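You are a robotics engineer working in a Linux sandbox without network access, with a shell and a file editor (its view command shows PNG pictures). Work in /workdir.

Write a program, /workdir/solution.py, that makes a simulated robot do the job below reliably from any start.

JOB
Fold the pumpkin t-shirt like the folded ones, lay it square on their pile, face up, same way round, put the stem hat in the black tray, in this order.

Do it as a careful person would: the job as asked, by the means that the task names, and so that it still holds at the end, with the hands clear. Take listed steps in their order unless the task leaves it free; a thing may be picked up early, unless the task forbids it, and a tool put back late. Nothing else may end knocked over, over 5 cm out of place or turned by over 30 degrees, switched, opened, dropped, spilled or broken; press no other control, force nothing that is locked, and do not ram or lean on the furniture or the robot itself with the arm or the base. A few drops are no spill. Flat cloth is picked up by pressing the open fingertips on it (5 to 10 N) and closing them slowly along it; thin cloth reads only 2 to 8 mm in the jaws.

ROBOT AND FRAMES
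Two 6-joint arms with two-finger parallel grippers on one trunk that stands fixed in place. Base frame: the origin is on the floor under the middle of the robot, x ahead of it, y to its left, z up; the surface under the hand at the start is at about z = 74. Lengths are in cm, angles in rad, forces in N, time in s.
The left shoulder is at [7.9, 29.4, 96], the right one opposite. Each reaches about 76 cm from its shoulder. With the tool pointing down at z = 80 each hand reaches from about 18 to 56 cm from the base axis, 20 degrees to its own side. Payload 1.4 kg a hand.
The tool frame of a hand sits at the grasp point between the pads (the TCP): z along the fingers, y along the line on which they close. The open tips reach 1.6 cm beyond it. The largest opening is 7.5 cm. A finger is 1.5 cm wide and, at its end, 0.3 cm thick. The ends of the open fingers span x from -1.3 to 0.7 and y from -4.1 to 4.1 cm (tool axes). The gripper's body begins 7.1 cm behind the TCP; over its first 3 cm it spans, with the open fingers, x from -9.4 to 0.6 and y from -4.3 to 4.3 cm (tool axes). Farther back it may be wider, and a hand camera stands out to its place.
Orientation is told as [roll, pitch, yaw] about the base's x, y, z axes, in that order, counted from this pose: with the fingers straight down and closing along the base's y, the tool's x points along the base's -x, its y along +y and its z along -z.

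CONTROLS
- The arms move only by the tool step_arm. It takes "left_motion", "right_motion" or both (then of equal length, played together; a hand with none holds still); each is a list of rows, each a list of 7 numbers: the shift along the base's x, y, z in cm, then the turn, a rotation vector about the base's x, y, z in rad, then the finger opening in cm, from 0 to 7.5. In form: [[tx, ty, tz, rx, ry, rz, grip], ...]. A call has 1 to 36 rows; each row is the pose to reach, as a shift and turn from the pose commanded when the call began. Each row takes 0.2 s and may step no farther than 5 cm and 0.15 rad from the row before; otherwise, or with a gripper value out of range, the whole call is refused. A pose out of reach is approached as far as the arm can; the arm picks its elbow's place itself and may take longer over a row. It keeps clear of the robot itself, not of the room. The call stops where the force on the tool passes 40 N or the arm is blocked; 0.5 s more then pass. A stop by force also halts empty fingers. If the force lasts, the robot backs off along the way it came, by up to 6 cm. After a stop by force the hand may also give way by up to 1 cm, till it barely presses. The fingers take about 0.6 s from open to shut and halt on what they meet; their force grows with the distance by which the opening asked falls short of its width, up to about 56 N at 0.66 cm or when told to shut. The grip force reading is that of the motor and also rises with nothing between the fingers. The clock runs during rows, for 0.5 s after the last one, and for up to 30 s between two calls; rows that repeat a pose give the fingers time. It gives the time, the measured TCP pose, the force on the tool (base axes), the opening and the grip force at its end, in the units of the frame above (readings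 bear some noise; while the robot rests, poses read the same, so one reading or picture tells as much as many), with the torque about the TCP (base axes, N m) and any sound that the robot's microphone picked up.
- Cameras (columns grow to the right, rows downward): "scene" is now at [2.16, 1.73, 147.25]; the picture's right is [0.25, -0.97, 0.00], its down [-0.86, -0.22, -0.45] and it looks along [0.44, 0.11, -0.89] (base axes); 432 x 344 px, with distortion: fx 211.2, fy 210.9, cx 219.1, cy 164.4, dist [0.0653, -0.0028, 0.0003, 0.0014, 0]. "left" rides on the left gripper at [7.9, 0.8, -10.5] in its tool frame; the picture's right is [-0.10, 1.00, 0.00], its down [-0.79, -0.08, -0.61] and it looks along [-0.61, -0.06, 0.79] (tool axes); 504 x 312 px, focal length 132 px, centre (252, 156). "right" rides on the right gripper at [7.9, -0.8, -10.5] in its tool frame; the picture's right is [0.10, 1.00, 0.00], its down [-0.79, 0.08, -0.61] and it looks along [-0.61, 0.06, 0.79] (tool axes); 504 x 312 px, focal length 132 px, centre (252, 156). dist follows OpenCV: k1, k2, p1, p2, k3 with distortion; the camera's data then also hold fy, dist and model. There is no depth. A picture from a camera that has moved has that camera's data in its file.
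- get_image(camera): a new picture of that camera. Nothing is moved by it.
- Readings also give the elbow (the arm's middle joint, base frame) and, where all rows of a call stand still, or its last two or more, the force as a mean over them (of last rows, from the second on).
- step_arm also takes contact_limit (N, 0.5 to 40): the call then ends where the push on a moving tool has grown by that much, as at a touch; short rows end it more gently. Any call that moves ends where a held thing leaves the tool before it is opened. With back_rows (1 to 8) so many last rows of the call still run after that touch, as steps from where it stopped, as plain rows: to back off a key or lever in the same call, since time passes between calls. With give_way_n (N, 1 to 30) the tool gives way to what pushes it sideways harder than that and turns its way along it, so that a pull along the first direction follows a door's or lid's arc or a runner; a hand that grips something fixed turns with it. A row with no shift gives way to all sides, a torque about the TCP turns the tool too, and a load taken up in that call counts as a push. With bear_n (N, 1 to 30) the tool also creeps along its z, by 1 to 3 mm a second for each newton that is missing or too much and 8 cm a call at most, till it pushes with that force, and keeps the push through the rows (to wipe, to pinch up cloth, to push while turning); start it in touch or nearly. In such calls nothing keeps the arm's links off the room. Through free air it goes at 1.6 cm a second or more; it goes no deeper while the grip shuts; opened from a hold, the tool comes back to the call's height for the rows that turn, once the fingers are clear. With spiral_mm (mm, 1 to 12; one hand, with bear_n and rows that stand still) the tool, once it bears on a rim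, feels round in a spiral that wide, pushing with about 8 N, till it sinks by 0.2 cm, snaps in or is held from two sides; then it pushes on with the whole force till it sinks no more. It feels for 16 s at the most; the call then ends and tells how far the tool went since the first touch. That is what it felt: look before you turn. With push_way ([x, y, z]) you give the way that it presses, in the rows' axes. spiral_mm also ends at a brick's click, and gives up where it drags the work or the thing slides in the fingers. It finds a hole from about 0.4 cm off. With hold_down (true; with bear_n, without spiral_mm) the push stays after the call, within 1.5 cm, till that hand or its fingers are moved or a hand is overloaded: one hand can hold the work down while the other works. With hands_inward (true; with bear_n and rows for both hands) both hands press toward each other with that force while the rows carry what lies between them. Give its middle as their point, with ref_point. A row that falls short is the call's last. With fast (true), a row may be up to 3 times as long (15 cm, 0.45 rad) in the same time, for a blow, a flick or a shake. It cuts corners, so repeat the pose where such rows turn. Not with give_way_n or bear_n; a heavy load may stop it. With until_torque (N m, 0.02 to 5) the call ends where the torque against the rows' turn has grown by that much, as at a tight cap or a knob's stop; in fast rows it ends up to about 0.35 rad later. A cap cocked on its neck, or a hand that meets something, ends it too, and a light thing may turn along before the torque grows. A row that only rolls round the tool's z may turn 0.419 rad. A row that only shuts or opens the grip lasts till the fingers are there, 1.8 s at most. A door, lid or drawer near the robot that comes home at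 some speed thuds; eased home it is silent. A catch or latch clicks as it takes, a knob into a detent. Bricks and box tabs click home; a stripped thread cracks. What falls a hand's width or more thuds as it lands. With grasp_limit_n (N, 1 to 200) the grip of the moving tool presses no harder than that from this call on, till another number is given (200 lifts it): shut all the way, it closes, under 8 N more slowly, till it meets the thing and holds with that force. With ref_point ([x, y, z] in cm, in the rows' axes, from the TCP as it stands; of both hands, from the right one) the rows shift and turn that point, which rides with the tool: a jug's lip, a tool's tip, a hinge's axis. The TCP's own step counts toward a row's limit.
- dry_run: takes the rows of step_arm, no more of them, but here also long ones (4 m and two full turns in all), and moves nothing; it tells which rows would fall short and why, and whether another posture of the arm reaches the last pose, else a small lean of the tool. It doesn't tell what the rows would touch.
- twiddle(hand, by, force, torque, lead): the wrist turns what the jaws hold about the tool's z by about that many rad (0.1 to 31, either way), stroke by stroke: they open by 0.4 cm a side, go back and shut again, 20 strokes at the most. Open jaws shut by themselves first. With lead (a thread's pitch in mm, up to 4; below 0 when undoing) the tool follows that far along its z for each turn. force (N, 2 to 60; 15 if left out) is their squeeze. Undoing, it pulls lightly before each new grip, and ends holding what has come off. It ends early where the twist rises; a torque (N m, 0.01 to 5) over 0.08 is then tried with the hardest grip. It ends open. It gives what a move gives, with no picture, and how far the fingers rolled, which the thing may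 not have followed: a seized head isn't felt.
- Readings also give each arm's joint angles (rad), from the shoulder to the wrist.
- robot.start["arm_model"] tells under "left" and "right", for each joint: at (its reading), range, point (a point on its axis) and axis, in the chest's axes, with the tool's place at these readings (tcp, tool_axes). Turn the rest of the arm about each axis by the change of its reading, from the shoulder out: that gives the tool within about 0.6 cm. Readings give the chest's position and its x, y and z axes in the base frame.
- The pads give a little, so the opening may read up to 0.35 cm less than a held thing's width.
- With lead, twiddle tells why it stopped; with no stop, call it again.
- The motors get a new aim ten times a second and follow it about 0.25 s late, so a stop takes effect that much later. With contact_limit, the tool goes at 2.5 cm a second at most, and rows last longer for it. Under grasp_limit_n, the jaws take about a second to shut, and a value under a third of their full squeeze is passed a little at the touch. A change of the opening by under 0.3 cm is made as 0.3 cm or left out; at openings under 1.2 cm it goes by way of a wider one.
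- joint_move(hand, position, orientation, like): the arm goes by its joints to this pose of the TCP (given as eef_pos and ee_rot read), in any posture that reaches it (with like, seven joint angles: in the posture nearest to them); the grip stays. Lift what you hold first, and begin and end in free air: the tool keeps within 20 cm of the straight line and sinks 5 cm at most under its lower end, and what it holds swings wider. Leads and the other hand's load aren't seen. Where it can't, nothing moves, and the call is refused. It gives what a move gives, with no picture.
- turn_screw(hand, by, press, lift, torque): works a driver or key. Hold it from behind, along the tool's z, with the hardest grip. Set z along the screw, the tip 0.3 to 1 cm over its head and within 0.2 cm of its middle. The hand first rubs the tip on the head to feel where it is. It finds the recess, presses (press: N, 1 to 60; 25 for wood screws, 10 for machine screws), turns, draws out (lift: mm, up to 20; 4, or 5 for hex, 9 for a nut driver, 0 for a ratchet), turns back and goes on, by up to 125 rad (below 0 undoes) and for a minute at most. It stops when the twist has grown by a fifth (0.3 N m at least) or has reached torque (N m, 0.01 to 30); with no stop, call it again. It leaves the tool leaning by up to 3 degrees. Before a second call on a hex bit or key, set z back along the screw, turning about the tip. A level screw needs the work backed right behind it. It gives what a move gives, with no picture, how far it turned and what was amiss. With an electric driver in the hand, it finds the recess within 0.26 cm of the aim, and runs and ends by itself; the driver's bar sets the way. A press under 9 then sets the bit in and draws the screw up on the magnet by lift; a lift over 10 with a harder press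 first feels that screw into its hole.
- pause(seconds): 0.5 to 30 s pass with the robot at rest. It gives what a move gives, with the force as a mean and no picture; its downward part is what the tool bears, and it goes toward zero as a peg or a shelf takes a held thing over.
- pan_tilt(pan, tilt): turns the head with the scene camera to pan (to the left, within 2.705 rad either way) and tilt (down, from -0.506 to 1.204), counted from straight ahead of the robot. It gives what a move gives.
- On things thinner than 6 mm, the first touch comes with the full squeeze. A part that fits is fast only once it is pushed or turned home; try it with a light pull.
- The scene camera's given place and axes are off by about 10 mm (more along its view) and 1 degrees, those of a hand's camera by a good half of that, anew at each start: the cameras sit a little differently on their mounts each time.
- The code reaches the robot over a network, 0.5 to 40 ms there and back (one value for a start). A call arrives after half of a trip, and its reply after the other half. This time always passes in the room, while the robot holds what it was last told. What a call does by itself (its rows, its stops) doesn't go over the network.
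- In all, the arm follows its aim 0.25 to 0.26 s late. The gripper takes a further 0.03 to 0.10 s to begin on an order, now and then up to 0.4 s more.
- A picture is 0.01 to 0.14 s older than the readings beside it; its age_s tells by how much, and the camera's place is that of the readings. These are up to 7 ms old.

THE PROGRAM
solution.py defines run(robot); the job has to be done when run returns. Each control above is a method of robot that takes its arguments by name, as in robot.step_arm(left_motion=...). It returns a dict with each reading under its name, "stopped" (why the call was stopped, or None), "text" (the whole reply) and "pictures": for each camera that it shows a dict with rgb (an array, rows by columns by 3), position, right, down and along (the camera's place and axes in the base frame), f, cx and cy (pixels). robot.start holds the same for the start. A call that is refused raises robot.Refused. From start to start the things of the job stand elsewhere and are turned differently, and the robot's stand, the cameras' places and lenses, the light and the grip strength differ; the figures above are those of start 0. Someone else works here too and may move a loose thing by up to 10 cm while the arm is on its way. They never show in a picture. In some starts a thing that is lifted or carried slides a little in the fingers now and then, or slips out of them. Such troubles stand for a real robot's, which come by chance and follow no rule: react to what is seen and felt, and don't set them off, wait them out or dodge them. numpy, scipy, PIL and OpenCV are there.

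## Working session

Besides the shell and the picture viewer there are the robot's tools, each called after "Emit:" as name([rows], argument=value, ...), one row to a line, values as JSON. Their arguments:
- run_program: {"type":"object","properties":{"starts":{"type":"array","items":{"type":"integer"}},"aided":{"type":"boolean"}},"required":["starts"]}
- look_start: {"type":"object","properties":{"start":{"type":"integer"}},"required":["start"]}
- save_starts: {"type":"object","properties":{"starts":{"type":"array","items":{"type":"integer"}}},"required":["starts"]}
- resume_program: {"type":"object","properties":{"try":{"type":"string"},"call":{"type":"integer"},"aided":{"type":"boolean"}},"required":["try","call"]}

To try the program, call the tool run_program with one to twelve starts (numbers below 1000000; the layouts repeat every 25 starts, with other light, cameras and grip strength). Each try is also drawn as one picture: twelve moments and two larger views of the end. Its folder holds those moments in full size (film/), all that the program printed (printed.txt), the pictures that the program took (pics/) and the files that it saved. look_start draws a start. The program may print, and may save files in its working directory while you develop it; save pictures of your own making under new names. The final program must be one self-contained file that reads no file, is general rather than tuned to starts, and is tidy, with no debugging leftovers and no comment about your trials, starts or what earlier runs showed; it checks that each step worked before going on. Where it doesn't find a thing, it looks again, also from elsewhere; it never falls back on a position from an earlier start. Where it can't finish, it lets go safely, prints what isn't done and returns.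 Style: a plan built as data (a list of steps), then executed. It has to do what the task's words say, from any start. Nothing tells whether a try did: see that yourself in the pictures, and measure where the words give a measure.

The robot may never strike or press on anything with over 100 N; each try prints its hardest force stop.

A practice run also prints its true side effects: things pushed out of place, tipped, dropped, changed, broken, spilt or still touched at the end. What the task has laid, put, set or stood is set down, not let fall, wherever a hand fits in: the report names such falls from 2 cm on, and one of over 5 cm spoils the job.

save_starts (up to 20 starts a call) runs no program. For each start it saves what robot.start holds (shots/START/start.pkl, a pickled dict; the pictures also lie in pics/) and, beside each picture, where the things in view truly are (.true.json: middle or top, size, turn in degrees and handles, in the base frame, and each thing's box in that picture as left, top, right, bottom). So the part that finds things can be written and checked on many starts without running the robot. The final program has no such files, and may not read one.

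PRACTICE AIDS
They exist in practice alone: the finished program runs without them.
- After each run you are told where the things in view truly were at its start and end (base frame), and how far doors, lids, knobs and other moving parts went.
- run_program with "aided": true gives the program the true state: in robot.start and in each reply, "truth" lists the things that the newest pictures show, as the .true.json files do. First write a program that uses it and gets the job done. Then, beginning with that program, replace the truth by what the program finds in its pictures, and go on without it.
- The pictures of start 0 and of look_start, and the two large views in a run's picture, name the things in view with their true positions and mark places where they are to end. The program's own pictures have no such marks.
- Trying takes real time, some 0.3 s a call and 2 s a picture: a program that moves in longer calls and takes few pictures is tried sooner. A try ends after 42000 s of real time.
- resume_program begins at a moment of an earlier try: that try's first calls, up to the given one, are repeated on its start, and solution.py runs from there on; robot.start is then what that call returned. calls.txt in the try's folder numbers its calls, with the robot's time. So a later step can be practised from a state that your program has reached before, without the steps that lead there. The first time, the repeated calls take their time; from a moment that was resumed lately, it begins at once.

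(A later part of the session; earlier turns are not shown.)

View /workdir/v/o.png

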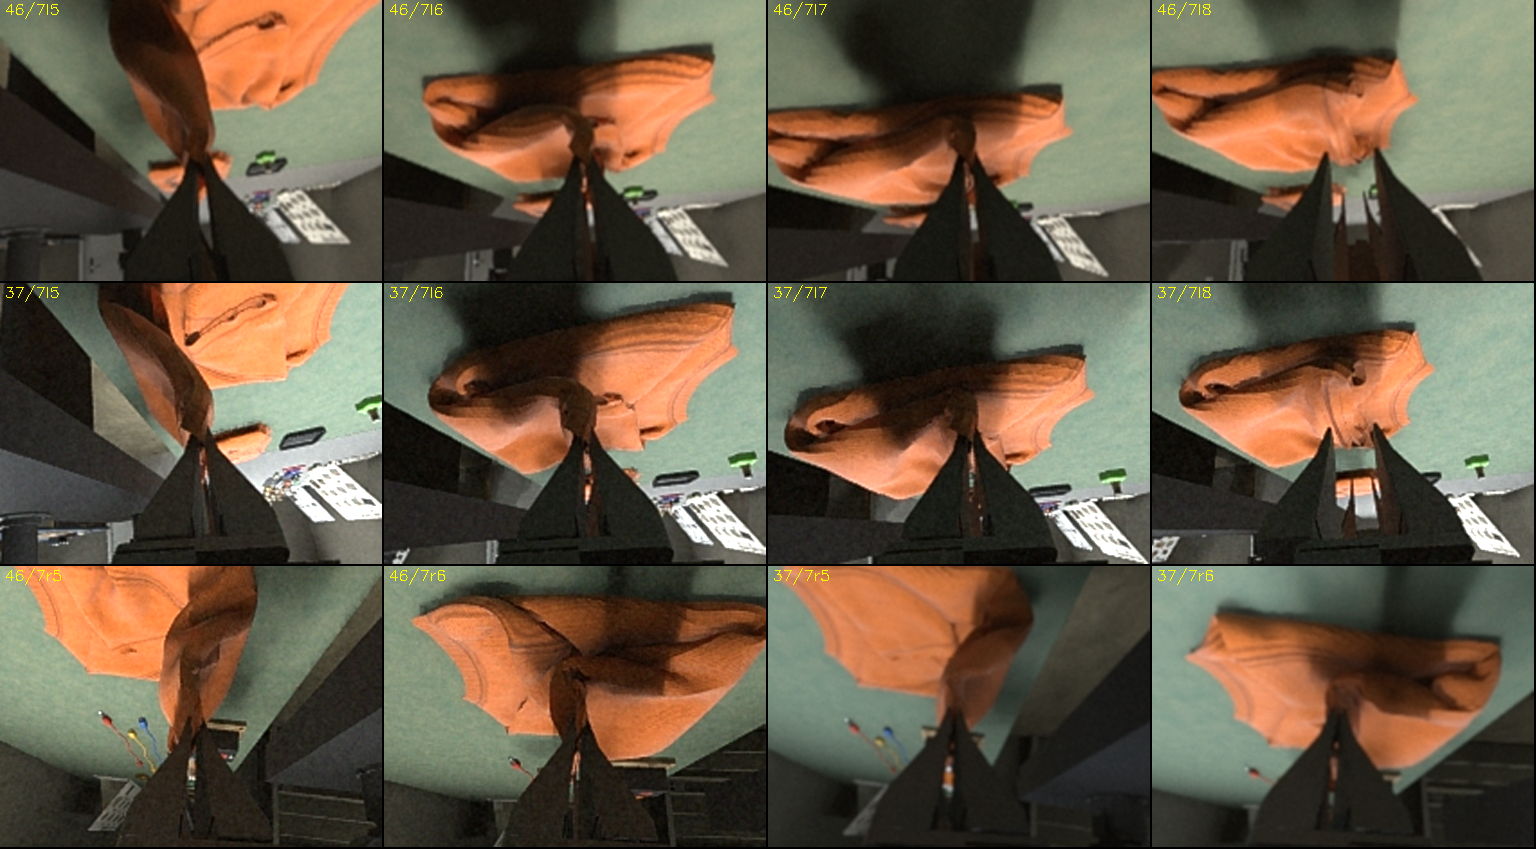

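```bash
cd /workdir/dev; wc -l p1.py p2.py var.py; cat var.py; cat mk.sh; cat p2.py
```

```text
  641 p1.py
  735 p2.py
   10 var.py
 1386 total
ALL_LAYERS = 9
GRIP_DEPTHS = (7.2, (7.2, 7.9, 7.9)[(START - 37) % 3], 8.5)
_dropping = dropping
def dropping(stroke):
    return wiping(stroke) if D.step == 11 and (START - 37) % 3 == 2 else _dropping(stroke)
_centre = Pair.centre
def centre(self):
    before = self.frame.origin; _centre(self); log('  > centre', round(float((self.frame.origin - before) @ self.frame.v), 2))
Pair.centre = centre
log('  > variant', GRIP_DEPTHS, (START - 37) % 3)
#!/bin/bash
cd /workdir/dev
if [ "$1" = final ]; then cat p1.py p2.py > ../solution.py; else cat p1.py p2.py debug.py var.py > ../solution.py; fi
python3 -c "import ast;ast.parse(open('/workdir/solution.py').read())"; wc -l ../solution.py


# ---------------------------------------------------------------- handling cloth

SPREAD = 1.5    # how much farther apart hands side by side are than they read
STRETCH = 3.0   # how much farther apart they aim than they hold an edge
DRIFT = 0.55    # how far toward the leading hand an edge falls when they let it go


@dataclass
class Pinch:
    """Where and how a hand is to pinch up the edge of a cloth."""
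    edge: np.ndarray        # a point of the edge
    inward: np.ndarray      # the way from there into the cloth
    axes: np.ndarray
    outline: np.ndarray     # to know the cloth by in the hand's pictures
    depth: float            # how far inside the edge the inner finger lands
    margin: float = 1.4     # how far outside it the outer finger lands
    thickness: float = 0.3
    rocking: float = 0.0    # degrees a cm of closing, to keep the outer finger down beside a stack
    leader: str = None      # the hand that judges the sideways place from above, if there are two
    push_back: float = None  # where layers lie stacked: how far to take back one that is in the way
    floor: float = TABLE    # the table's height there, as the hand reads it
    shift: np.ndarray = field(default_factory=lambda: np.zeros(3))  # as the hand's camera finds it

    def pose(self, above, opening=None):
        middle = self.edge + self.shift + self.inward * (self.depth - self.margin) / 2
        return Pose(at_height(middle, self.floor + self.thickness + above), self.axes,
                    opening or min(self.depth + self.margin, 7.5))

    def sight(self, picture, **window):
        shift, fit = match(picture, self.outline + self.shift, self.edge + self.shift,
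                           (self.floor, self.floor + self.thickness), **window)
        if fit < 0.5:
            raise Trouble("the cloth is not where it was seen")
        return shift

    def left_behind(self, picture):
        spot = self.edge + self.shift + 0.7 * self.inward
        return TopView(picture, self.floor + 0.2, spot, 0.8, 0.1).orange().mean() > 0.5


def closing(start, inward, rocking):
    """Rows that sweep the outer finger in while the inner one stays where it is."""
    count = np.ceil(start.grip / 0.8)
    sweeps = start.grip * np.clip(np.arange(count + 4) / count, 0, 1)
    return [Pose(start.tip + inward * (sweep + 0.3 * (sweep == start.grip)) / 2,
                 leaned(start.axes, -inward, rocking * sweep), start.grip - sweep) for sweep in sweeps]


def sight_from_above(job, pinches, **window):
    shifts = {hand: pinch.sight(job.eyes.from_hand(hand), **window) for hand, pinch in pinches.items()}
    for hand, pinch in pinches.items():
        led = shifts.get(pinch.leader or hand, np.zeros(3))
        pinch.shift = pinch.shift + led + pinch.inward * ((shifts[hand] - led) @ pinch.inward)


def land_on_edges(job, pinches, force):
    """Set the open fingers down astride the edges, and again where the cameras show them off."""
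    arms = job.arms
    arms.settle({hand: [pinch.pose(3, 5.5)] for hand, pinch in pinches.items()}, step=4)
    sight_from_above(job, pinches)
    arms.settle({hand: [pinch.pose(2.5), pinch.pose(1.1)] for hand, pinch in pinches.items()})
    off = list(pinches)
    for tries_left in (2, 1, 0):
        arms.press(off, force)
        for hand in off:
            pinch = pinches[hand]
            pinch.floor = arms.pose(hand).finger_tips()[:, 2].min()
            pinch.shift = pinch.shift + pinch.sight(job.eyes.from_hand(hand))
        aims = arms.apart({hand: pinch.pose(0).tip + arms.lag(hand) for hand, pinch in pinches.items()})
        misses = {}
        for hand, aim in aims.items():
            short, aside = Frame(arms.aim[hand].tip, heading(pinches[hand].inward)).local(aim)
            if not (-0.6 < short < 0.35 and abs(aside) < 0.4 * len(pinches) + 0.3):
                misses[hand] = (aim - arms.aim[hand].tip) * LEVEL
        if not (misses and tries_left):
            return
        clear = {hand: (SAG - arms.lag(hand)[2] + 1.5) * UP for hand in misses}
        arms.nudge({hand: [clear[hand], clear[hand] + miss, clear[hand] + miss - 0.7 * UP]
                    for hand, miss in misses.items()})
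        off = list(misses)


def missed_layers(job, pinches):
    """Raise the pinched edges for a look under them. Gives the hands that left the lowest layer lying."""
    raised = {hand: 1.7 * UP + 1.5 * pinch.inward for hand, pinch in pinches.items()}
    job.arms.nudge({hand: [shift] * 2 for hand, shift in raised.items()})
    missed = [hand for hand, pinch in pinches.items() if pinch.left_behind(job.eyes.from_hand(hand))]
    job.arms.nudge({hand: [(hand in missed) * pinch.push_back * pinch.inward - raised[hand]]
                    for hand, pinch in pinches.items()})
    return missed


def pinch_up(job, pinches, force):
    """Pinch up edges of the cloth. Gives the pose in which each hand shut."""
    arms, shut = job.arms, {}
    for hand, pinch in pinches.items():
        pinch.floor = table_reading(hand, pinch.edge)
    arms.come({hand: pinch.pose(8, 5.5) for hand, pinch in pinches.items()})
    sight_from_above(job, pinches, size=7, search=5.5)
    for _ in range(4):
        land_on_edges(job, pinches, force)
        arms.bear({hand: closing(arms.aim[hand], pinch.inward, pinch.rocking)
                   for hand, pinch in pinches.items()}, force)
        shut.update({hand: arms.pose(hand) for hand in pinches})
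        arms.lift({hand: UP + 0.3 * pinch.inward for hand, pinch in pinches.items()})
        stacked = {hand: pinch for hand, pinch in pinches.items()
                   if arms.holds(hand) and pinch.push_back is not None}
        missed = missed_layers(job, stacked) if stacked else []
        pinches = {hand: pinch for hand, pinch in pinches.items() if hand in missed or not arms.holds(hand)}
        if not pinches:
            return shut
        arms.move({hand: [Pose(grip=5.5)] * 3 for hand in pinches})
        for hand, pinch in pinches.items():
            pinch.depth += 0.2
            pinch.axes = leaned(pinch.axes, -pinch.inward, 3 if hand in missed else -2)
    raise Trouble("the fingers do not get hold of the cloth")


def release(arms, hands, onward, way):
    """Open a little along a way of (on, up, opening, lean back), so that the edge falls flat."""
    paths = {}
    for hand in hands:
        tip, axes, _ = arms.aim[hand]
        path = [Pose(tip + on * onward + up * UP, leaned(axes, -onward, back), grip)
                for on, up, grip, back in way]
        paths[hand] = path + [Pose(path[-1].tip - 4 * path[-1].axes[:, 2])]
    arms.move(paths, step=1.5)


def dropping(stroke):
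    """A release that lets the edge fall while the fingers move on."""
    return [(0.3, 0, 1.5, 0), (0.8, 0, 2.5, 0), (stroke, 0.5, 2.5, 0), (stroke, 2, 2.5, 0)]


def wiping(stroke):
    """A release that strokes the gathered cloth out flat."""
    return [(0.4, 0, 1.7, 0), (1.1, -0.2, 3.2, 1), (1.7, -0.3, 4.2, 3), (2.9, -0.6, 4.2, 8),
            (stroke + 0.9, -0.6, 4.2, 18), (stroke + 1.4, 2, 4.2, 18)]


def check_hold(arms, hands):
    if not all(arms.holds(hand) for hand in hands):
        raise Trouble("the cloth slipped out of the fingers")


def swing(arms, hand, end, axes, height, bow=np.zeros((5, 3))):
    """Carry a pinched edge over in an arc, bowed sideways by the given offsets."""
    start, way = arms.pose(hand), []
    for share in np.linspace(0, 1, 15)[1:]:
        tip = (start.tip + (end - start.tip) * (1 - np.cos(np.pi * share)) / 2
               + UP * (height * np.sin(np.pi * share) + arms.lag(hand)[2])
               + [np.interp(share, (0, 0.3, 0.55, 0.8, 1), offsets) for offsets in bow.T])
        way.append(Pose(tip, blend(arms.aim[hand].axes, axes, min(1, 2 * share))))
    arms.move({hand: way + way[-1:]}, step=2.6, turn=0.13)
    check_hold(arms, [hand])


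class Pair:
    """Both hands side by side, each at its own distance from the axis of a frame on the table.

    The arms read a place differently, so each has its own copy of the frame. The arm nearer to its
    shoulder is the stiffer and truer one: it leads sideways, and the other keeps a held edge taut.
    """

    def __init__(self, job, frames, aside, gap, thickness=0.0):
        self.arms, self.eyes = job.arms, job.eyes
        self.frames, self.aside, self.gap = frames, aside, gap
        self.thickness = thickness      # of the thinner of the two holds, as the jaws shut on it

    @property
    def leader(self):
        return nearer_hand(self.frames["left"].origin)

    @property
    def frame(self):
        return self.frames[self.leader]

    def shift(self, by):
        self.frames = {hand: frame.shifted(by) for hand, frame in self.frames.items()}

    def carry(self, way, step=2.5):
        """Go along a way of (u, height, pitch)."""
        paths, across = {hand: [] for hand in SIDES}, self.frame.v
        for u, z, pitch in way:
            tips = {hand: self.frames[hand].at(u, self.aside[hand], z) + self.arms.lag(hand) for hand in SIDES}
            for hand, side in SIDES.items():
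                tip = tips[hand] + (table_reading(hand, tips[hand]) - TABLE) * UP
                if hand != self.leader:
                    tip = tip + across * ((tips[self.leader] - tip) @ across + side * self.gap)
                paths[hand].append(Pose(tip, paired(hand, tip, self.frame.deg, pitch)))
        self.arms.move(paths, step=step, turn=0.13)

    def sight(self, outline, corner, thickness, **window):
        """Move the frames to where the hand cameras find an outline, each by the corner on its side."""
        shifts = {}
        for hand, side in SIDES.items():
            frame = self.frames[hand]
            spot = frame.at(corner[0], side * corner[1])
            floor = table_reading(hand, spot)
            shift, fit = match(self.eyes.from_hand(hand), frame.polygon(outline), spot,
                               (floor, floor + thickness), **window)
            if fit > 0.5:
                shifts[hand] = shift
        for hand in SIDES:
            shift = shifts.get(hand, next(iter(shifts.values()), np.zeros(3)))
            self.frames[hand] = self.frames[hand].shifted(shift)

    def centre(self):
        """Where the two hands find the cloth at different places sideways, go halfway between them."""
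        off = {hand: frame.local(self.arms.pose(hand).tip)[1] - self.aside[hand]
               for hand, frame in self.frames.items()}
        excess = np.mean(list(off.values())) - off[self.leader] + SIDES[self.leader] * DRIFT
        self.shift(-np.clip(excess, -1.5, 1.5) * self.frame.v)

    def let_fall(self, way, sense=1):
        """Release the edge along the frame's heading, or against it, and take the hands apart."""
        release(self.arms, SIDES, sense * self.frame.u, way)
        self.arms.nudge({hand: [6 * side * self.frame.v + 3 * UP - 3 * self.frame.u]
                         for hand, side in SIDES.items()})


def take_edge(job, frame, outline, spot, force, tilt, **settings):
    """Pinch up an edge that runs across a frame, at a spot (u, v) and at its mirror image."""
    leader = nearer_hand(frame.origin)
    edges = {hand: frame.at(spot[0], side * spot[1]) for hand, side in SIDES.items()}
    pinches = {hand: Pinch(edge, frame.u, paired(hand, edge, frame.deg, -tilt), frame.polygon(outline),
                           leader=leader, **settings) for hand, edge in edges.items()}
    for hand, side in SIDES.items():
        if hand != leader:
            pinches[hand].shift = -side * SPREAD * frame.v
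    shut = pinch_up(job, pinches, force)
    frames = {hand: frame.shifted(pinch.shift) for hand, pinch in pinches.items()}
    aside = {hand: frames[hand].local(shut[hand].tip)[1] for hand in SIDES}
    return Pair(job, frames, aside, distance(shut["left"].tip, shut["right"].tip) + STRETCH,
                min(pose.grip for pose in shut.values()))


def drag(arms, starts, ways, force, catch_ups=0):
    """Press the open fingers on the cloth and take it along ways of (shift, tool axes)."""
    arms.come({hand: start.raised(6) for hand, start in starts.items()})
    arms.settle({hand: [start.raised(1.4)] for hand, start in starts.items()})
    arms.press(list(starts), force)
    goals = {hand: arms.pose(hand).tip + way[-1][0] for hand, way in ways.items()}
    pressing = {"step": 0.8, "turn": 0.13, "bear_n": force, "push_way": [0, 0, -1]}
    arms.move({hand: [Pose(arms.aim[hand].tip + shift, axes) for shift, axes in way + way[-1:]]
               for hand, way in ways.items()}, **pressing)
    for _ in range(catch_ups):
        behind = {hand: [(goal - arms.pose(hand).tip) * LEVEL] * 2 for hand, goal in goals.items()}
        if np.linalg.norm(list(behind.values()), axis=-1).max() > 0.4:
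            arms.nudge(behind, **pressing)
    arms.lift(dict.fromkeys(starts, 3 * UP))
    arms.nudge({hand: [UP - 4 * arms.aim[hand].axes[:, 2]] for hand in starts})


def slide(arms, frames, height, shift, by, force):
    """Shift and turn folded cloth with a hand on either side, ahead of its middle so as to pull it."""
    starts, ways, aside = {}, {}, PAIR_GAP / 2 + 0.3
    for hand, side in SIDES.items():
        frame = frames[hand]
        first, last = Frame(frame.origin, frame.deg - by / 2), Frame(frame.origin + shift, frame.deg + by / 2)
        ahead = np.clip(1.5 * shift @ frame.u, -2.5, 2.5)
        tip, end = first.at(ahead, side * aside, height), last.at(ahead, side * (aside + 0.2), height)
        starts[hand] = Pose(tip, paired(hand, tip, first.deg), 2)
        ways[hand] = [(end - tip, paired(hand, end, last.deg))]
    drag(arms, starts, ways, force, catch_ups=3)


def crosswise(hand, tip, yaw):
    """Tool axes that close across a heading, leaning back to reach, or forward to clear the plate."""
    forward = (PLATE_EDGE + 10.5 - tip[0]) * 4.5
    if forward > 0:
        return leaned(upright(yaw), direction(yaw), min(forward, 33))
    return least_lean(hand, tip, yaw, -direction(yaw))


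# ---------------------------------------------------------------- the steps

HALF_WIDTH = 9.0                            # of the folded shirt
SLEEVE_GRIP = (29.6, 22.5)                  # where on its edge a sleeve is pinched
SLEEVE_DEPTH, SLEEVE_TILT = 2.3, 3          # how deep that pinch is, and how far the hand leans outward
< truncated lines 302-425 >
...        shirt.polygon(shirt_outline()), SLEEVE_DEPTH)
    shut = pinch_up(job, {hand: pinch}, 5)[hand]
    if side > 0:
        job.bias = job.bias + pinch.shift
    onward, across = SLEEVE_TRAVEL[hand, side]
    end = shut.tip + onward * shirt.u + across * pinch.inward
    end[2] = table_reading(hand, end) + SLEEVE_DROP[side]
    farthest = end + max(SLEEVE_BOW) * shirt.u
    if not reaches(hand, farthest, axes):
        axes = least_lean(hand, farthest, shirt.deg, spare=2.5)
    swing(job.arms, hand, end, axes, SLEEVE_ARC, np.outer(SLEEVE_BOW, shirt.u))
    for most in (2.6, 1.5, 1):
        excess = job.hem_width() - HALF_WIDTH - (HEM_CORNER[1] if side > 0 else HALF_WIDTH)
        if excess < 0.4:
            break
        job.arms.nudge({hand: [min(excess, most) * (0.6 * shirt.u + 0.8 * pinch.inward)] * 2}, step=0.8)
    release(job.arms, [hand], pinch.inward, dropping(SLEEVE_DEPTH + 1.2))


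def hem_is_clear(job):
    return (job.shirt.origin + job.bias)[0] > HEM_CLEAR - 1.2


def pull_out(job):
    pull(job, (35.3, 0), HEM_CLEAR + 0.5 - (job.shirt.origin + job.bias)[0])


def stray_corners(job):
    """The hem's corners that stand out beyond the straight line of their side's fold."""
    strays = []
    for side in (1, -1):
        line = np.polyfit(*np.array([job.outermost(side, u - 1, u + 1) for u in range(17, 35, 2)]).T, 1)
        u, v = job.outermost(side, last=12)
        if side * (v - np.polyval(line, u)) > 2.2 or side * v > HALF_WIDTH + 3:
            strays.append((side, (u, v)))
    return strays


def tuck(job, side, point):
    """Turn in a point that sticks out on one side."""
    shirt, (u, v) = job.shirt.shifted(job.bias), point
    edge, across = shirt.at(max(u, 1.5), v), -side * shirt.v
    hand = nearer_hand(shirt.at(u, v / 2))
    pinch = Pinch(edge, across, crosswise(hand, edge, shirt.deg), job.cloth.outline + job.bias, 2.3)
    shut = pinch_up(job, {hand: pinch}, 5)[hand]
    if u < 12:
        end, height = shirt.at(1.5, side * 5.3) + pinch.shift, 5
    else:
        excess = side * v - HALF_WIDTH
        end, height = shut.tip + (2 * excess - 4.5) * across, 0.6 * excess
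    end[2] = table_reading(hand, end) + 2
    swing(job.arms, hand, end, crosswise(hand, end, shirt.deg), height)
    release(job.arms, [hand], across, dropping(2))


def tuck_corner(job):
    tuck(job, *stray_corners(job)[0])
    job.see_shirt()


def fold_across(job):
    """Lift the hem till the shirt slides within reach, then lay it just short of the collar."""
    shirt = job.shirt.shifted(job.bias)
    left, right = (job.outermost(side, last=3)[1] for side in (1, -1))
    hem, half = shirt.shifted(shirt.v * (left + right) / 2), (left - right) / 2 + 0.2
    pair = take_edge(job, hem, [(0, half), (20, half), (20, -half), (0, -half)], (0, half - 2.4), 6,
                     tilt=9, depth=2.4, thickness=0.7, push_back=0)
    job.bias = job.bias + pair.frame.origin - hem.origin
    pair.shift(shirt.origin - hem.origin)
    back = HEM_APEX[0] - pair.frame.origin[0]
    pair.carry([(2.5, 6, 0), (1.5, 11, -5), (back, HEM_APEX[1], -10)])
    check_hold(job.arms, SIDES)
    pair.shift(pair.frame.u * (back + 44.5 - HEM_APEX[1] - NAPE[0]))
    end = NAPE[0] - HEM_SHORT
    for stop, search in (((end - 10, 13, -5), 5.0), ((end - 3.5, 5.2, 0), 3.0)):
        pair.carry([stop])
        pair.sight(shirt_outline((1, -1)), (38.5, 7.5), 0.6, size=search + 1, search=search)
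    pair.centre()
    pair.carry([(end - 1.5, HEM_DROP + 0.8, 0)] + [(end, HEM_DROP, 0)] * 2, 2)
    pair.let_fall(dropping(2))


def is_packet(job):
    job.see_packet()
    return job.cloth.length < 26


def is_turned(job):
    """The end with the sloping shoulders, which is the less filled one, faces the robot."""
    u, _ = job.cloth.frame.local(job.cloth.points)
    return job.turned and np.sum(u < u.min() + 2) < 1.2 * np.sum(u > u.max() - 2)


def turn_packet(job):
    """Press on the packet's middle and turn it on the table; it stays a little behind the hand."""
    packet = job.cloth.frame.shifted(job.bias)
    by = -TURN - packet.deg
    yaw = heading(packet.origin - SHOULDER["left"]) - by / 2
    shift = vec(41, job.pile.centre[1] + job.bias[1] + 31.5, TABLE) - packet.origin
    way = [(shift * share, upright(yaw + by * share)) for share in (0.25, 0.5, 0.75, 1)]
    drag(job.arms, {"left": Pose(packet.at(0, 0, 2), upright(yaw), 7.4)}, {"left": way}, 10)
    job.turned = True
    job.arms.move({"left": [Pose(job.arms.aim["left"].tip + 3 * UP, upright(yaw + by / 2))]})
    job.see_packet()


def is_straight(job):
    return abs(job.cloth.frame.deg) < 10 + 4 * job.attempts


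def straighten_packet(job):
    frame = Frame(job.cloth.frame.origin + job.bias, 0)
    slide(job.arms, dict.fromkeys(SIDES, frame), 2, np.zeros(3), -1.1 * job.cloth.frame.deg, 5)
    job.see_packet()


def measure_pile(job):
    """Find the pile's far corners with the hands where they will end up laying the shirt."""
    job.pile = job.eyes.find("pile", lambda picture: find_pile(picture, job.pile.centre))
    frame = job.pile.frame.shifted(job.bias + job.pile.frame.u)
    pair = Pair(job, dict.fromkeys(SIDES, frame), {hand: 6.5 * side for hand, side in SIDES.items()}, 12)
    spots = {hand: frame.at(2, 8 * side, 12) for hand, side in SIDES.items()}
    job.arms.come({hand: Pose(tip, paired(hand, tip, frame.deg), 4) for hand, tip in spots.items()})
    for _ in range(2):
        pair.carry([(4.5, LAY_DROP + 0.7, 8)], 4)
        pair.sight(PILE_OUTLINE, (8.5, 7.5), PILE_HEIGHT - 0.5)
    job.pile_frames = pair.frames
    job.arms.rise(SIDES, 88)


def take_packet(job):
    """Gather the shoulders, which stick out from under the hem, into one grip with the hem."""
    packet, length = job.cloth.frame.shifted(job.bias), job.cloth.length
    outline = [(NECK_POINT[0] - u, v) for u, v in shirt_outline((1, -1))]
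    job.gathered = depth = GRIP_DEPTHS[job.attempts] + np.clip(0.5 * (length - 21), -0.3, 0.4)
    margin = min(0.3, 7.5 - depth)
    job.pair = take_edge(job, packet.shifted(-packet.u * (length / 2 + 0.5)), outline, SHOULDER_GRIP, 6,
                         tilt=24 - 2.5 * (depth + margin), rocking=2.5, depth=depth, margin=margin,
                         push_back=1.5)
    if job.pair.thickness < ALL_LAYERS and not job.attempts:
        job.pair.let_fall(dropping(depth - 1), sense=-1)
        raise Trouble("the hem is not in the grip")
    job.pair.carry([(depth + 1, 5, 0)])
    check_hold(job.arms, SIDES)


def lay_on_pile(job):
    """Let the packet hang from its open end, and lay it over away from the robot."""
    pair = job.pair
    lifting = [(2.5, 11, 0), (4, 16, 0), (5, 20, -5), (5, 22, -5)]
    pair.carry([(job.gathered + on, up, pitch) for on, up, pitch in lifting])
    start = max(LAY_START, PLATE_EDGE + 2.3 - job.pile_frames["right"].origin[0])
    aside, run = LAY_ASIDE - 0.3 * (start - LAY_START), job.cloth.length - job.gathered + 1.1
    pair.frames = {hand: frame.shifted(aside * frame.v) for hand, frame in job.pile_frames.items()}
    pair.carry([(start + 5, 22, -5), (start, 21, -3)])
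    check_hold(job.arms, SIDES)
    for curve in ([(0, 0.7, 3), (0.15, 0.62, 3), (0.45, 0.48, 3), (0.77, 0.22, 5)],
                  [(0.95, 0.05, 8), (1, 0, 8), (1, 0, 8)]):
        pair.carry([(start + on * run, LAY_DROP + up * run, pitch) for on, up, pitch in curve], 2)
    pair.let_fall(wiping(job.gathered + 0.4))


def is_square(job):
    """The shirt's print lies over the place where that of the pile showed."""
    def finder(picture):
        stack = nearest(cloth_patches(picture, LAID_HEIGHT), job.pile.centre)
        if stack and stack.shows_face:
            frame, likeness = match_face(job.pile, stack)
            return (frame, stack.boxed(0)) if likeness > 0.7 else None

    face, stack = job.eyes.find("shirt's face", finder)
    if stack.fill < 0.92 and stack.width > 22:
        raise Trouble("a part of the shirt hangs off the pile")
    job.laid = face.shifted(face.origin - face.at(*FACE_PLACE))
    pile, slack = job.pile.frame, 1 + 0.3 * job.attempts
    return distance(job.laid.origin, pile.origin) < 1.2 * slack and abs(job.laid.deg - pile.deg) < 6.5 * slack


def square_up(job):
    shift, by = job.pile.frame.origin - job.laid.origin, job.pile.frame.deg - job.laid.deg
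    frames = {hand: frame.shifted(-shift) for hand, frame in job.pile_frames.items()}
    slide(job.arms, frames, LAID_HEIGHT, 1.05 * shift, 0.85 * by, 4)


def stem_grip(job, hand, place, leans=range(20, 50, 2)):
    """The tool's axes and lean for holding the hat at a place, with its camera clear of the pile."""
    straight = heading(place - SHOULDER[hand])
    for swerve in sorted(range(-60, 61, 10), key=abs):
        for lean in leans:
            axes = leaned(upright(straight + swerve), -direction(straight + swerve), lean)
            tip = on_stem(place, axes).tip
            camera = tip + axes @ CAMERA_CORNER
            beside = np.abs(job.pile_frames[hand].local(camera)).max() > HALF_WIDTH + 6
            if reaches(hand, tip, axes) and (beside or camera[2] > place[2] + LAID_HEIGHT + 1.3):
                return axes, lean
    return None, None


def on_stem(place, axes, grip=None, onward=0.0):
    beyond, height = STEM_GRIP
    return Pose(place + (beyond + onward) * unit(axes[:, 2] * LEVEL) + height * UP, axes, grip)


def hover_over_hat(job, hand):
    """Close in on the hat by the hand's camera, following it if it has been moved."""
    hat = job.hat + job.bias
    axes, lean = stem_grip(job, hand, hat)
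    job.arms.come({hand: on_stem(hat, axes, 7).raised(12)})
    for height in (12, 4.5, 4.5, 4.5, 4.5):
        job.arms.settle({hand: [on_stem(hat, axes).raised(height)] * 2})
        seen = find_hat(job.eyes.from_hand(hand), hat, close=True)
        if seen is None:
            raise Trouble("the hat is not where it was seen")
        moved, hat = distance(seen, hat), seen
        if height < 12 and moved < 0.8:
            break
        if moved > 2.5:
            axes, lean = stem_grip(job, hand, hat)
            if axes is None:
                raise Trouble(f"the hat is out of the {hand} hand's reach")
    return hat, axes, lean


def take_hat(job, hand, hat, axes):
    """Take the hat by its stem. Gives how much higher than planned the fingers hold it."""
    arms = job.arms
    arms.settle({hand: [on_stem(hat, axes, 5.5).raised(1.5)]})
    for onward in (0, 0.6, -0.6):
        grip = on_stem(hat, axes, 5.5, onward)
        arms.arrive(hand, grip)
        arms.move({hand: [Pose(grip=0)]}, grasp_limit_n=15)
        higher = arms.pose(hand).tip[2] - grip.tip[2]
        arms.nudge({hand: [HAT_CARRY * UP]}, step=1.5)
        if arms.holds(hand, 0.5):
            return higher
        arms.move({hand: [Pose(grip=5.5)] * 3})
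    raise Trouble("the fingers missed the hat")


def move_hat(job):
    """Set the hat in the tray or, with the left hand, down where the right one reaches it."""
    arms = job.arms
    hand = next((hand for hand in ("right", "left") if stem_grip(job, hand, job.hat + job.bias)[1]), None)
    if hand is None:
        raise Trouble("the hat is out of reach")
    hat, axes, lean = hover_over_hat(job, hand)
    place, floor = (job.tray.origin + job.bias, TRAY_FLOOR) if hand == "right" else (HANDOVER, 0)
    place = at_height(place, hat[2] + table_reading(hand, place) - table_reading(hand, hat))
    end_axes, _ = stem_grip(job, hand, place, [lean])
    if end_axes is None:
        raise Trouble("the tray is out of reach")
    down = floor + take_hat(job, hand, hat, axes)
    for within in (12, 3):
        arms.settle({hand: [on_stem(place, end_axes).raised(down + HAT_CARRY)]}, step=2, turn=0.1)
        tray = hand == "right" and find_tray(job.eyes.from_hand(hand), place, within)
        if tray:
            place = at_height(tray.origin, place[2])
    if not arms.holds(hand, 0.5):
        raise Trouble("the hat slipped out of the fingers")
    arms.settle({hand: [on_stem(place, end_axes).raised(down + 2)]}, step=2)
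    arms.settle({hand: [on_stem(place, end_axes).raised(down - 0.2)] * 2}, step=0.7)
    arms.move({hand: [Pose(grip=5)] * 3}, grasp_limit_n=200)
    arms.nudge({hand: [4 * UP, 13 * UP]})


def hat_is_in_tray(job):
    job.tray = job.eyes.find("tray", find_tray)
    job.hat = job.eyes.find("hat", lambda picture: find_hat(picture, job.tray.origin))
    return np.abs(job.tray.local(job.hat)).max() < 2.8


# ---------------------------------------------------------------- the plan

Step = namedtuple("Step", "name act done tries", defaults=(None, 2))

PLAN = [
    Step("find the shirt and the pile", survey),
    Step("check the hand cameras", calibrate),
    Step("fold the left side in", partial(fold_side, side=1), partial(side_is_in, side=1), 3),
    Step("draw the right sleeve within easy reach", draw_nearer),
    Step("fold the right side in", partial(fold_side, side=-1), partial(side_is_in, side=-1), 3),
    Step("pull the hem clear of the robot", pull_out, hem_is_clear, 3),
    Step("turn the hem corners in", tuck_corner, lambda job: not stray_corners(job), 3),
    Step("fold the hem up to the collar", fold_across, is_packet),
    Step("turn the folded shirt round", turn_packet, is_turned),
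    Step("set it straight", straighten_packet, is_straight, 3),
    Step("measure the pile", measure_pile),
    Step("take the folded shirt by its open end", take_packet, tries=len(GRIP_DEPTHS)),
    Step("lay it on the pile", lay_on_pile, tries=1),
    Step("set it square on the pile", square_up, is_square, 3),
    Step("put the hat in the tray", move_hat, hat_is_in_tray, 6),
]


def let_go(arms):
    """Set down whatever the hands hold, open them and raise them."""
    holding = [hand for hand in SIDES if arms.holds(hand)]
    if holding:
        arms.move({hand: [Pose(at_height(arms.aim[hand].tip, TABLE + 2))] for hand in holding},
                  contact_limit=10)
        arms.move({hand: [Pose(grip=5)] * 3 for hand in holding}, grasp_limit_n=200)
    arms.rise(SIDES, 88)


def carry_out(job, step):
    """Act till the step's check finds it done; a step without one checks itself as it goes."""
    for attempts in range(step.tries + 1):
        job.attempts = attempts
        try:
            if step.done and step.done(job):
                return True
            if attempts < step.tries:
                step.act(job)
                if not step.done:
                    return True
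        except (Trouble, job.arms.robot.Refused) as trouble:
            print(f"Trouble in '{step.name}': {trouble}")
            with suppress(Trouble, job.arms.robot.Refused):
                let_go(job.arms)
    return False


def run(robot):
    job = Job(robot)
    for index, step in enumerate(PLAN):
        if not carry_out(job, step):
            print("Not done:", "; ".join(step.name for step in PLAN[index:]))
            break
    with suppress(Trouble, robot.Refused):
        job.arms.park()
```

```bash
cd /workdir/dev; sed -n 300,428p p2.py
```

```text
class Job:
    """The robot, and what its scene camera has shown so far."""

    def __init__(self, robot):
        self.arms = Arms(robot)
        self.eyes = Eyes(robot, self.arms)
        self.attempts = 0           # at the present step
        self.bias = np.zeros(3)     # from where the scene camera sees a thing to where the hands find it
        self.shirt = None           # frame of the shirt, at the middle of its hem
        self.cloth = None           # the patch that it covers
        self.scale = 1.0            # from widths in the scene camera's pictures to true ones
        self.turned = False
        self.pile = None            # the patch of the pile
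        self.pile_frames = None     # where each hand finds the pile
        self.pair = None            # the hands, while they hold the folded shirt
        self.gathered = None        # how much of its length they have gathered up
        self.laid = None            # frame of the shirt on the pile
        self.tray = self.hat = None

    def see_shirt(self):
        """Find the shirt again, whichever of its sides are folded in by now."""
        def finder(picture):
            patch = nearest(cloth_patches(picture, 0.5), self.shirt.at(20, 0))
            if patch is None or patch.area < 450:
                return None
            frame, share = max((fit_outline(picture, patch, shirt_outline(folded), self.shirt)
                                for folded in ((), (1,), (1, -1))), key=lambda fit: fit[1])
            return (frame, patch) if share > 0.4 else None

        self.shirt, self.cloth = self.eyes.find("shirt", finder)

    def hem_width(self):
        """The shirt's width near its hem, which shows past an arm that holds a sleeve."""
        patch = nearest(cloth_patches(self.eyes.picture("scene"), 0.5), self.shirt.at(12, 0))
        return self.scale * width_near_hem(self.shirt, patch) if patch else 0

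    def see_packet(self):
        def finder(picture):
            patches = [patch for patch in cloth_patches(picture, 1.3)
                       if distance(patch.centre, self.pile.centre) > 12]
            patch = nearest(patches, self.cloth.centre)
            return patch and patch.boxed(20)

        self.cloth = self.eyes.find("shirt", finder)

    def outermost(self, side, first=-5, last=45):
        """The point (u, v) of the shirt's edge that lies farthest to one side, in a stretch of u."""
        u, v = self.shirt.local(self.cloth.outline)
        index = np.argmax(np.where((first < u) & (u < last), side * v, -99))
        return u[index], v[index]


def survey(job):
    job.shirt, job.cloth = job.eyes.find("shirt", find_spread_shirt)
    job.scale = 2 * HEM_CORNER[1] / width_near_hem(job.shirt, job.cloth)
    job.pile = job.eyes.find("pile", lambda picture: find_pile(picture, job.cloth.centre))


def calibrate(job):
    """Over the bright shirt the dark finger tips show where each hand's camera sits."""
    spots = {hand: job.shirt.at(11, 9 * side, 7) for hand, side in SIDES.items()}
    job.arms.come({hand: Pose(tip, least_lean(hand, tip, 0), 5.5) for hand, tip in spots.items()})
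    for hand in SIDES:
        error = mount_error(job.eyes.picture(hand), job.arms.pose(hand))
        if error is not None:
            job.eyes.mount[hand] = error


def side_is_in(job, side):
    job.see_shirt()
    return side * job.outermost(side, first=14)[1] < HALF_WIDTH + 4.5


def overreach(job):
    """By how much the fold of the right side lies beyond each hand's easy reach."""
    (u, v), shirt = SLEEVE_GRIP, job.shirt.shifted(job.bias)
    spots = {"left": shirt.at(u, -v), "right": shirt.at(u, 0)}
    return {hand: reach(hand, spot) - EASY_REACH[hand] for hand, spot in spots.items()}


def pull(job, spot, by):
    """Press on the shirt at a spot (u, v) and draw it along its length."""
    shirt = job.shirt.shifted(job.bias)
    tip, shift = shirt.at(*spot, 0.6), by * shirt.u
    axes = crosswise("left", tip + shift, shirt.deg)
    drag(job.arms, {"left": Pose(tip, axes, 4.5)}, {"left": [(shift, axes)]}, 6)
    job.shirt = job.shirt.shifted(shift)
    job.see_shirt()


def draw_nearer(job):
    room = job.eyes.find("mat", partial(room_before_hem, shirt=job.shirt))
    if min(overreach(job).values()) > 0.5 and room > 1.2:
        pull(job, (5, -1), -room - 0.4)


def fold_side(job, side):
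    """Take the sleeve by its tip over to the middle; the whole side follows it."""
    if side * job.outermost(side)[1] < SLEEVE_TIP[1] - 3:
        return tuck(job, side, job.outermost(side, first=14))
    (u, v), shirt = SLEEVE_GRIP, job.shirt.shifted(job.bias)
    edge, hand = shirt.at(u, side * v), "left" if side > 0 else min(SIDES, key=overreach(job).get)
    axes = crosswise(hand, edge, shirt.deg)
    pinch = Pinch(edge, -side * shirt.v, leaned(axes, side * shirt.v, SLEEVE_TILT),
                  shirt.polygon(shirt_outline()), SLEEVE_DEPTH)
    shut = pinch_up(job, {hand: pinch}, 5)[hand]
    if side > 0:
        job.bias = job.bias + pinch.shift
    onward, across = SLEEVE_TRAVEL[hand, side]
    end = shut.tip + onward * shirt.u + across * pinch.inward
    end[2] = table_reading(hand, end) + SLEEVE_DROP[side]
    farthest = end + max(SLEEVE_BOW) * shirt.u
    if not reaches(hand, farthest, axes):
        axes = least_lean(hand, farthest, shirt.deg, spare=2.5)
    swing(job.arms, hand, end, axes, SLEEVE_ARC, np.outer(SLEEVE_BOW, shirt.u))
    for most in (2.6, 1.5, 1):
        excess = job.hem_width() - HALF_WIDTH - (HEM_CORNER[1] if side > 0 else HALF_WIDTH)
        if excess < 0.4:
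            break
        job.arms.nudge({hand: [min(excess, most) * (0.6 * shirt.u + 0.8 * pinch.inward)] * 2}, step=0.8)
    release(job.arms, [hand], pinch.inward, dropping(SLEEVE_DEPTH + 1.2))


def hem_is_clear(job):
    return (job.shirt.origin + job.bias)[0] > HEM_CLEAR - 1.2
```

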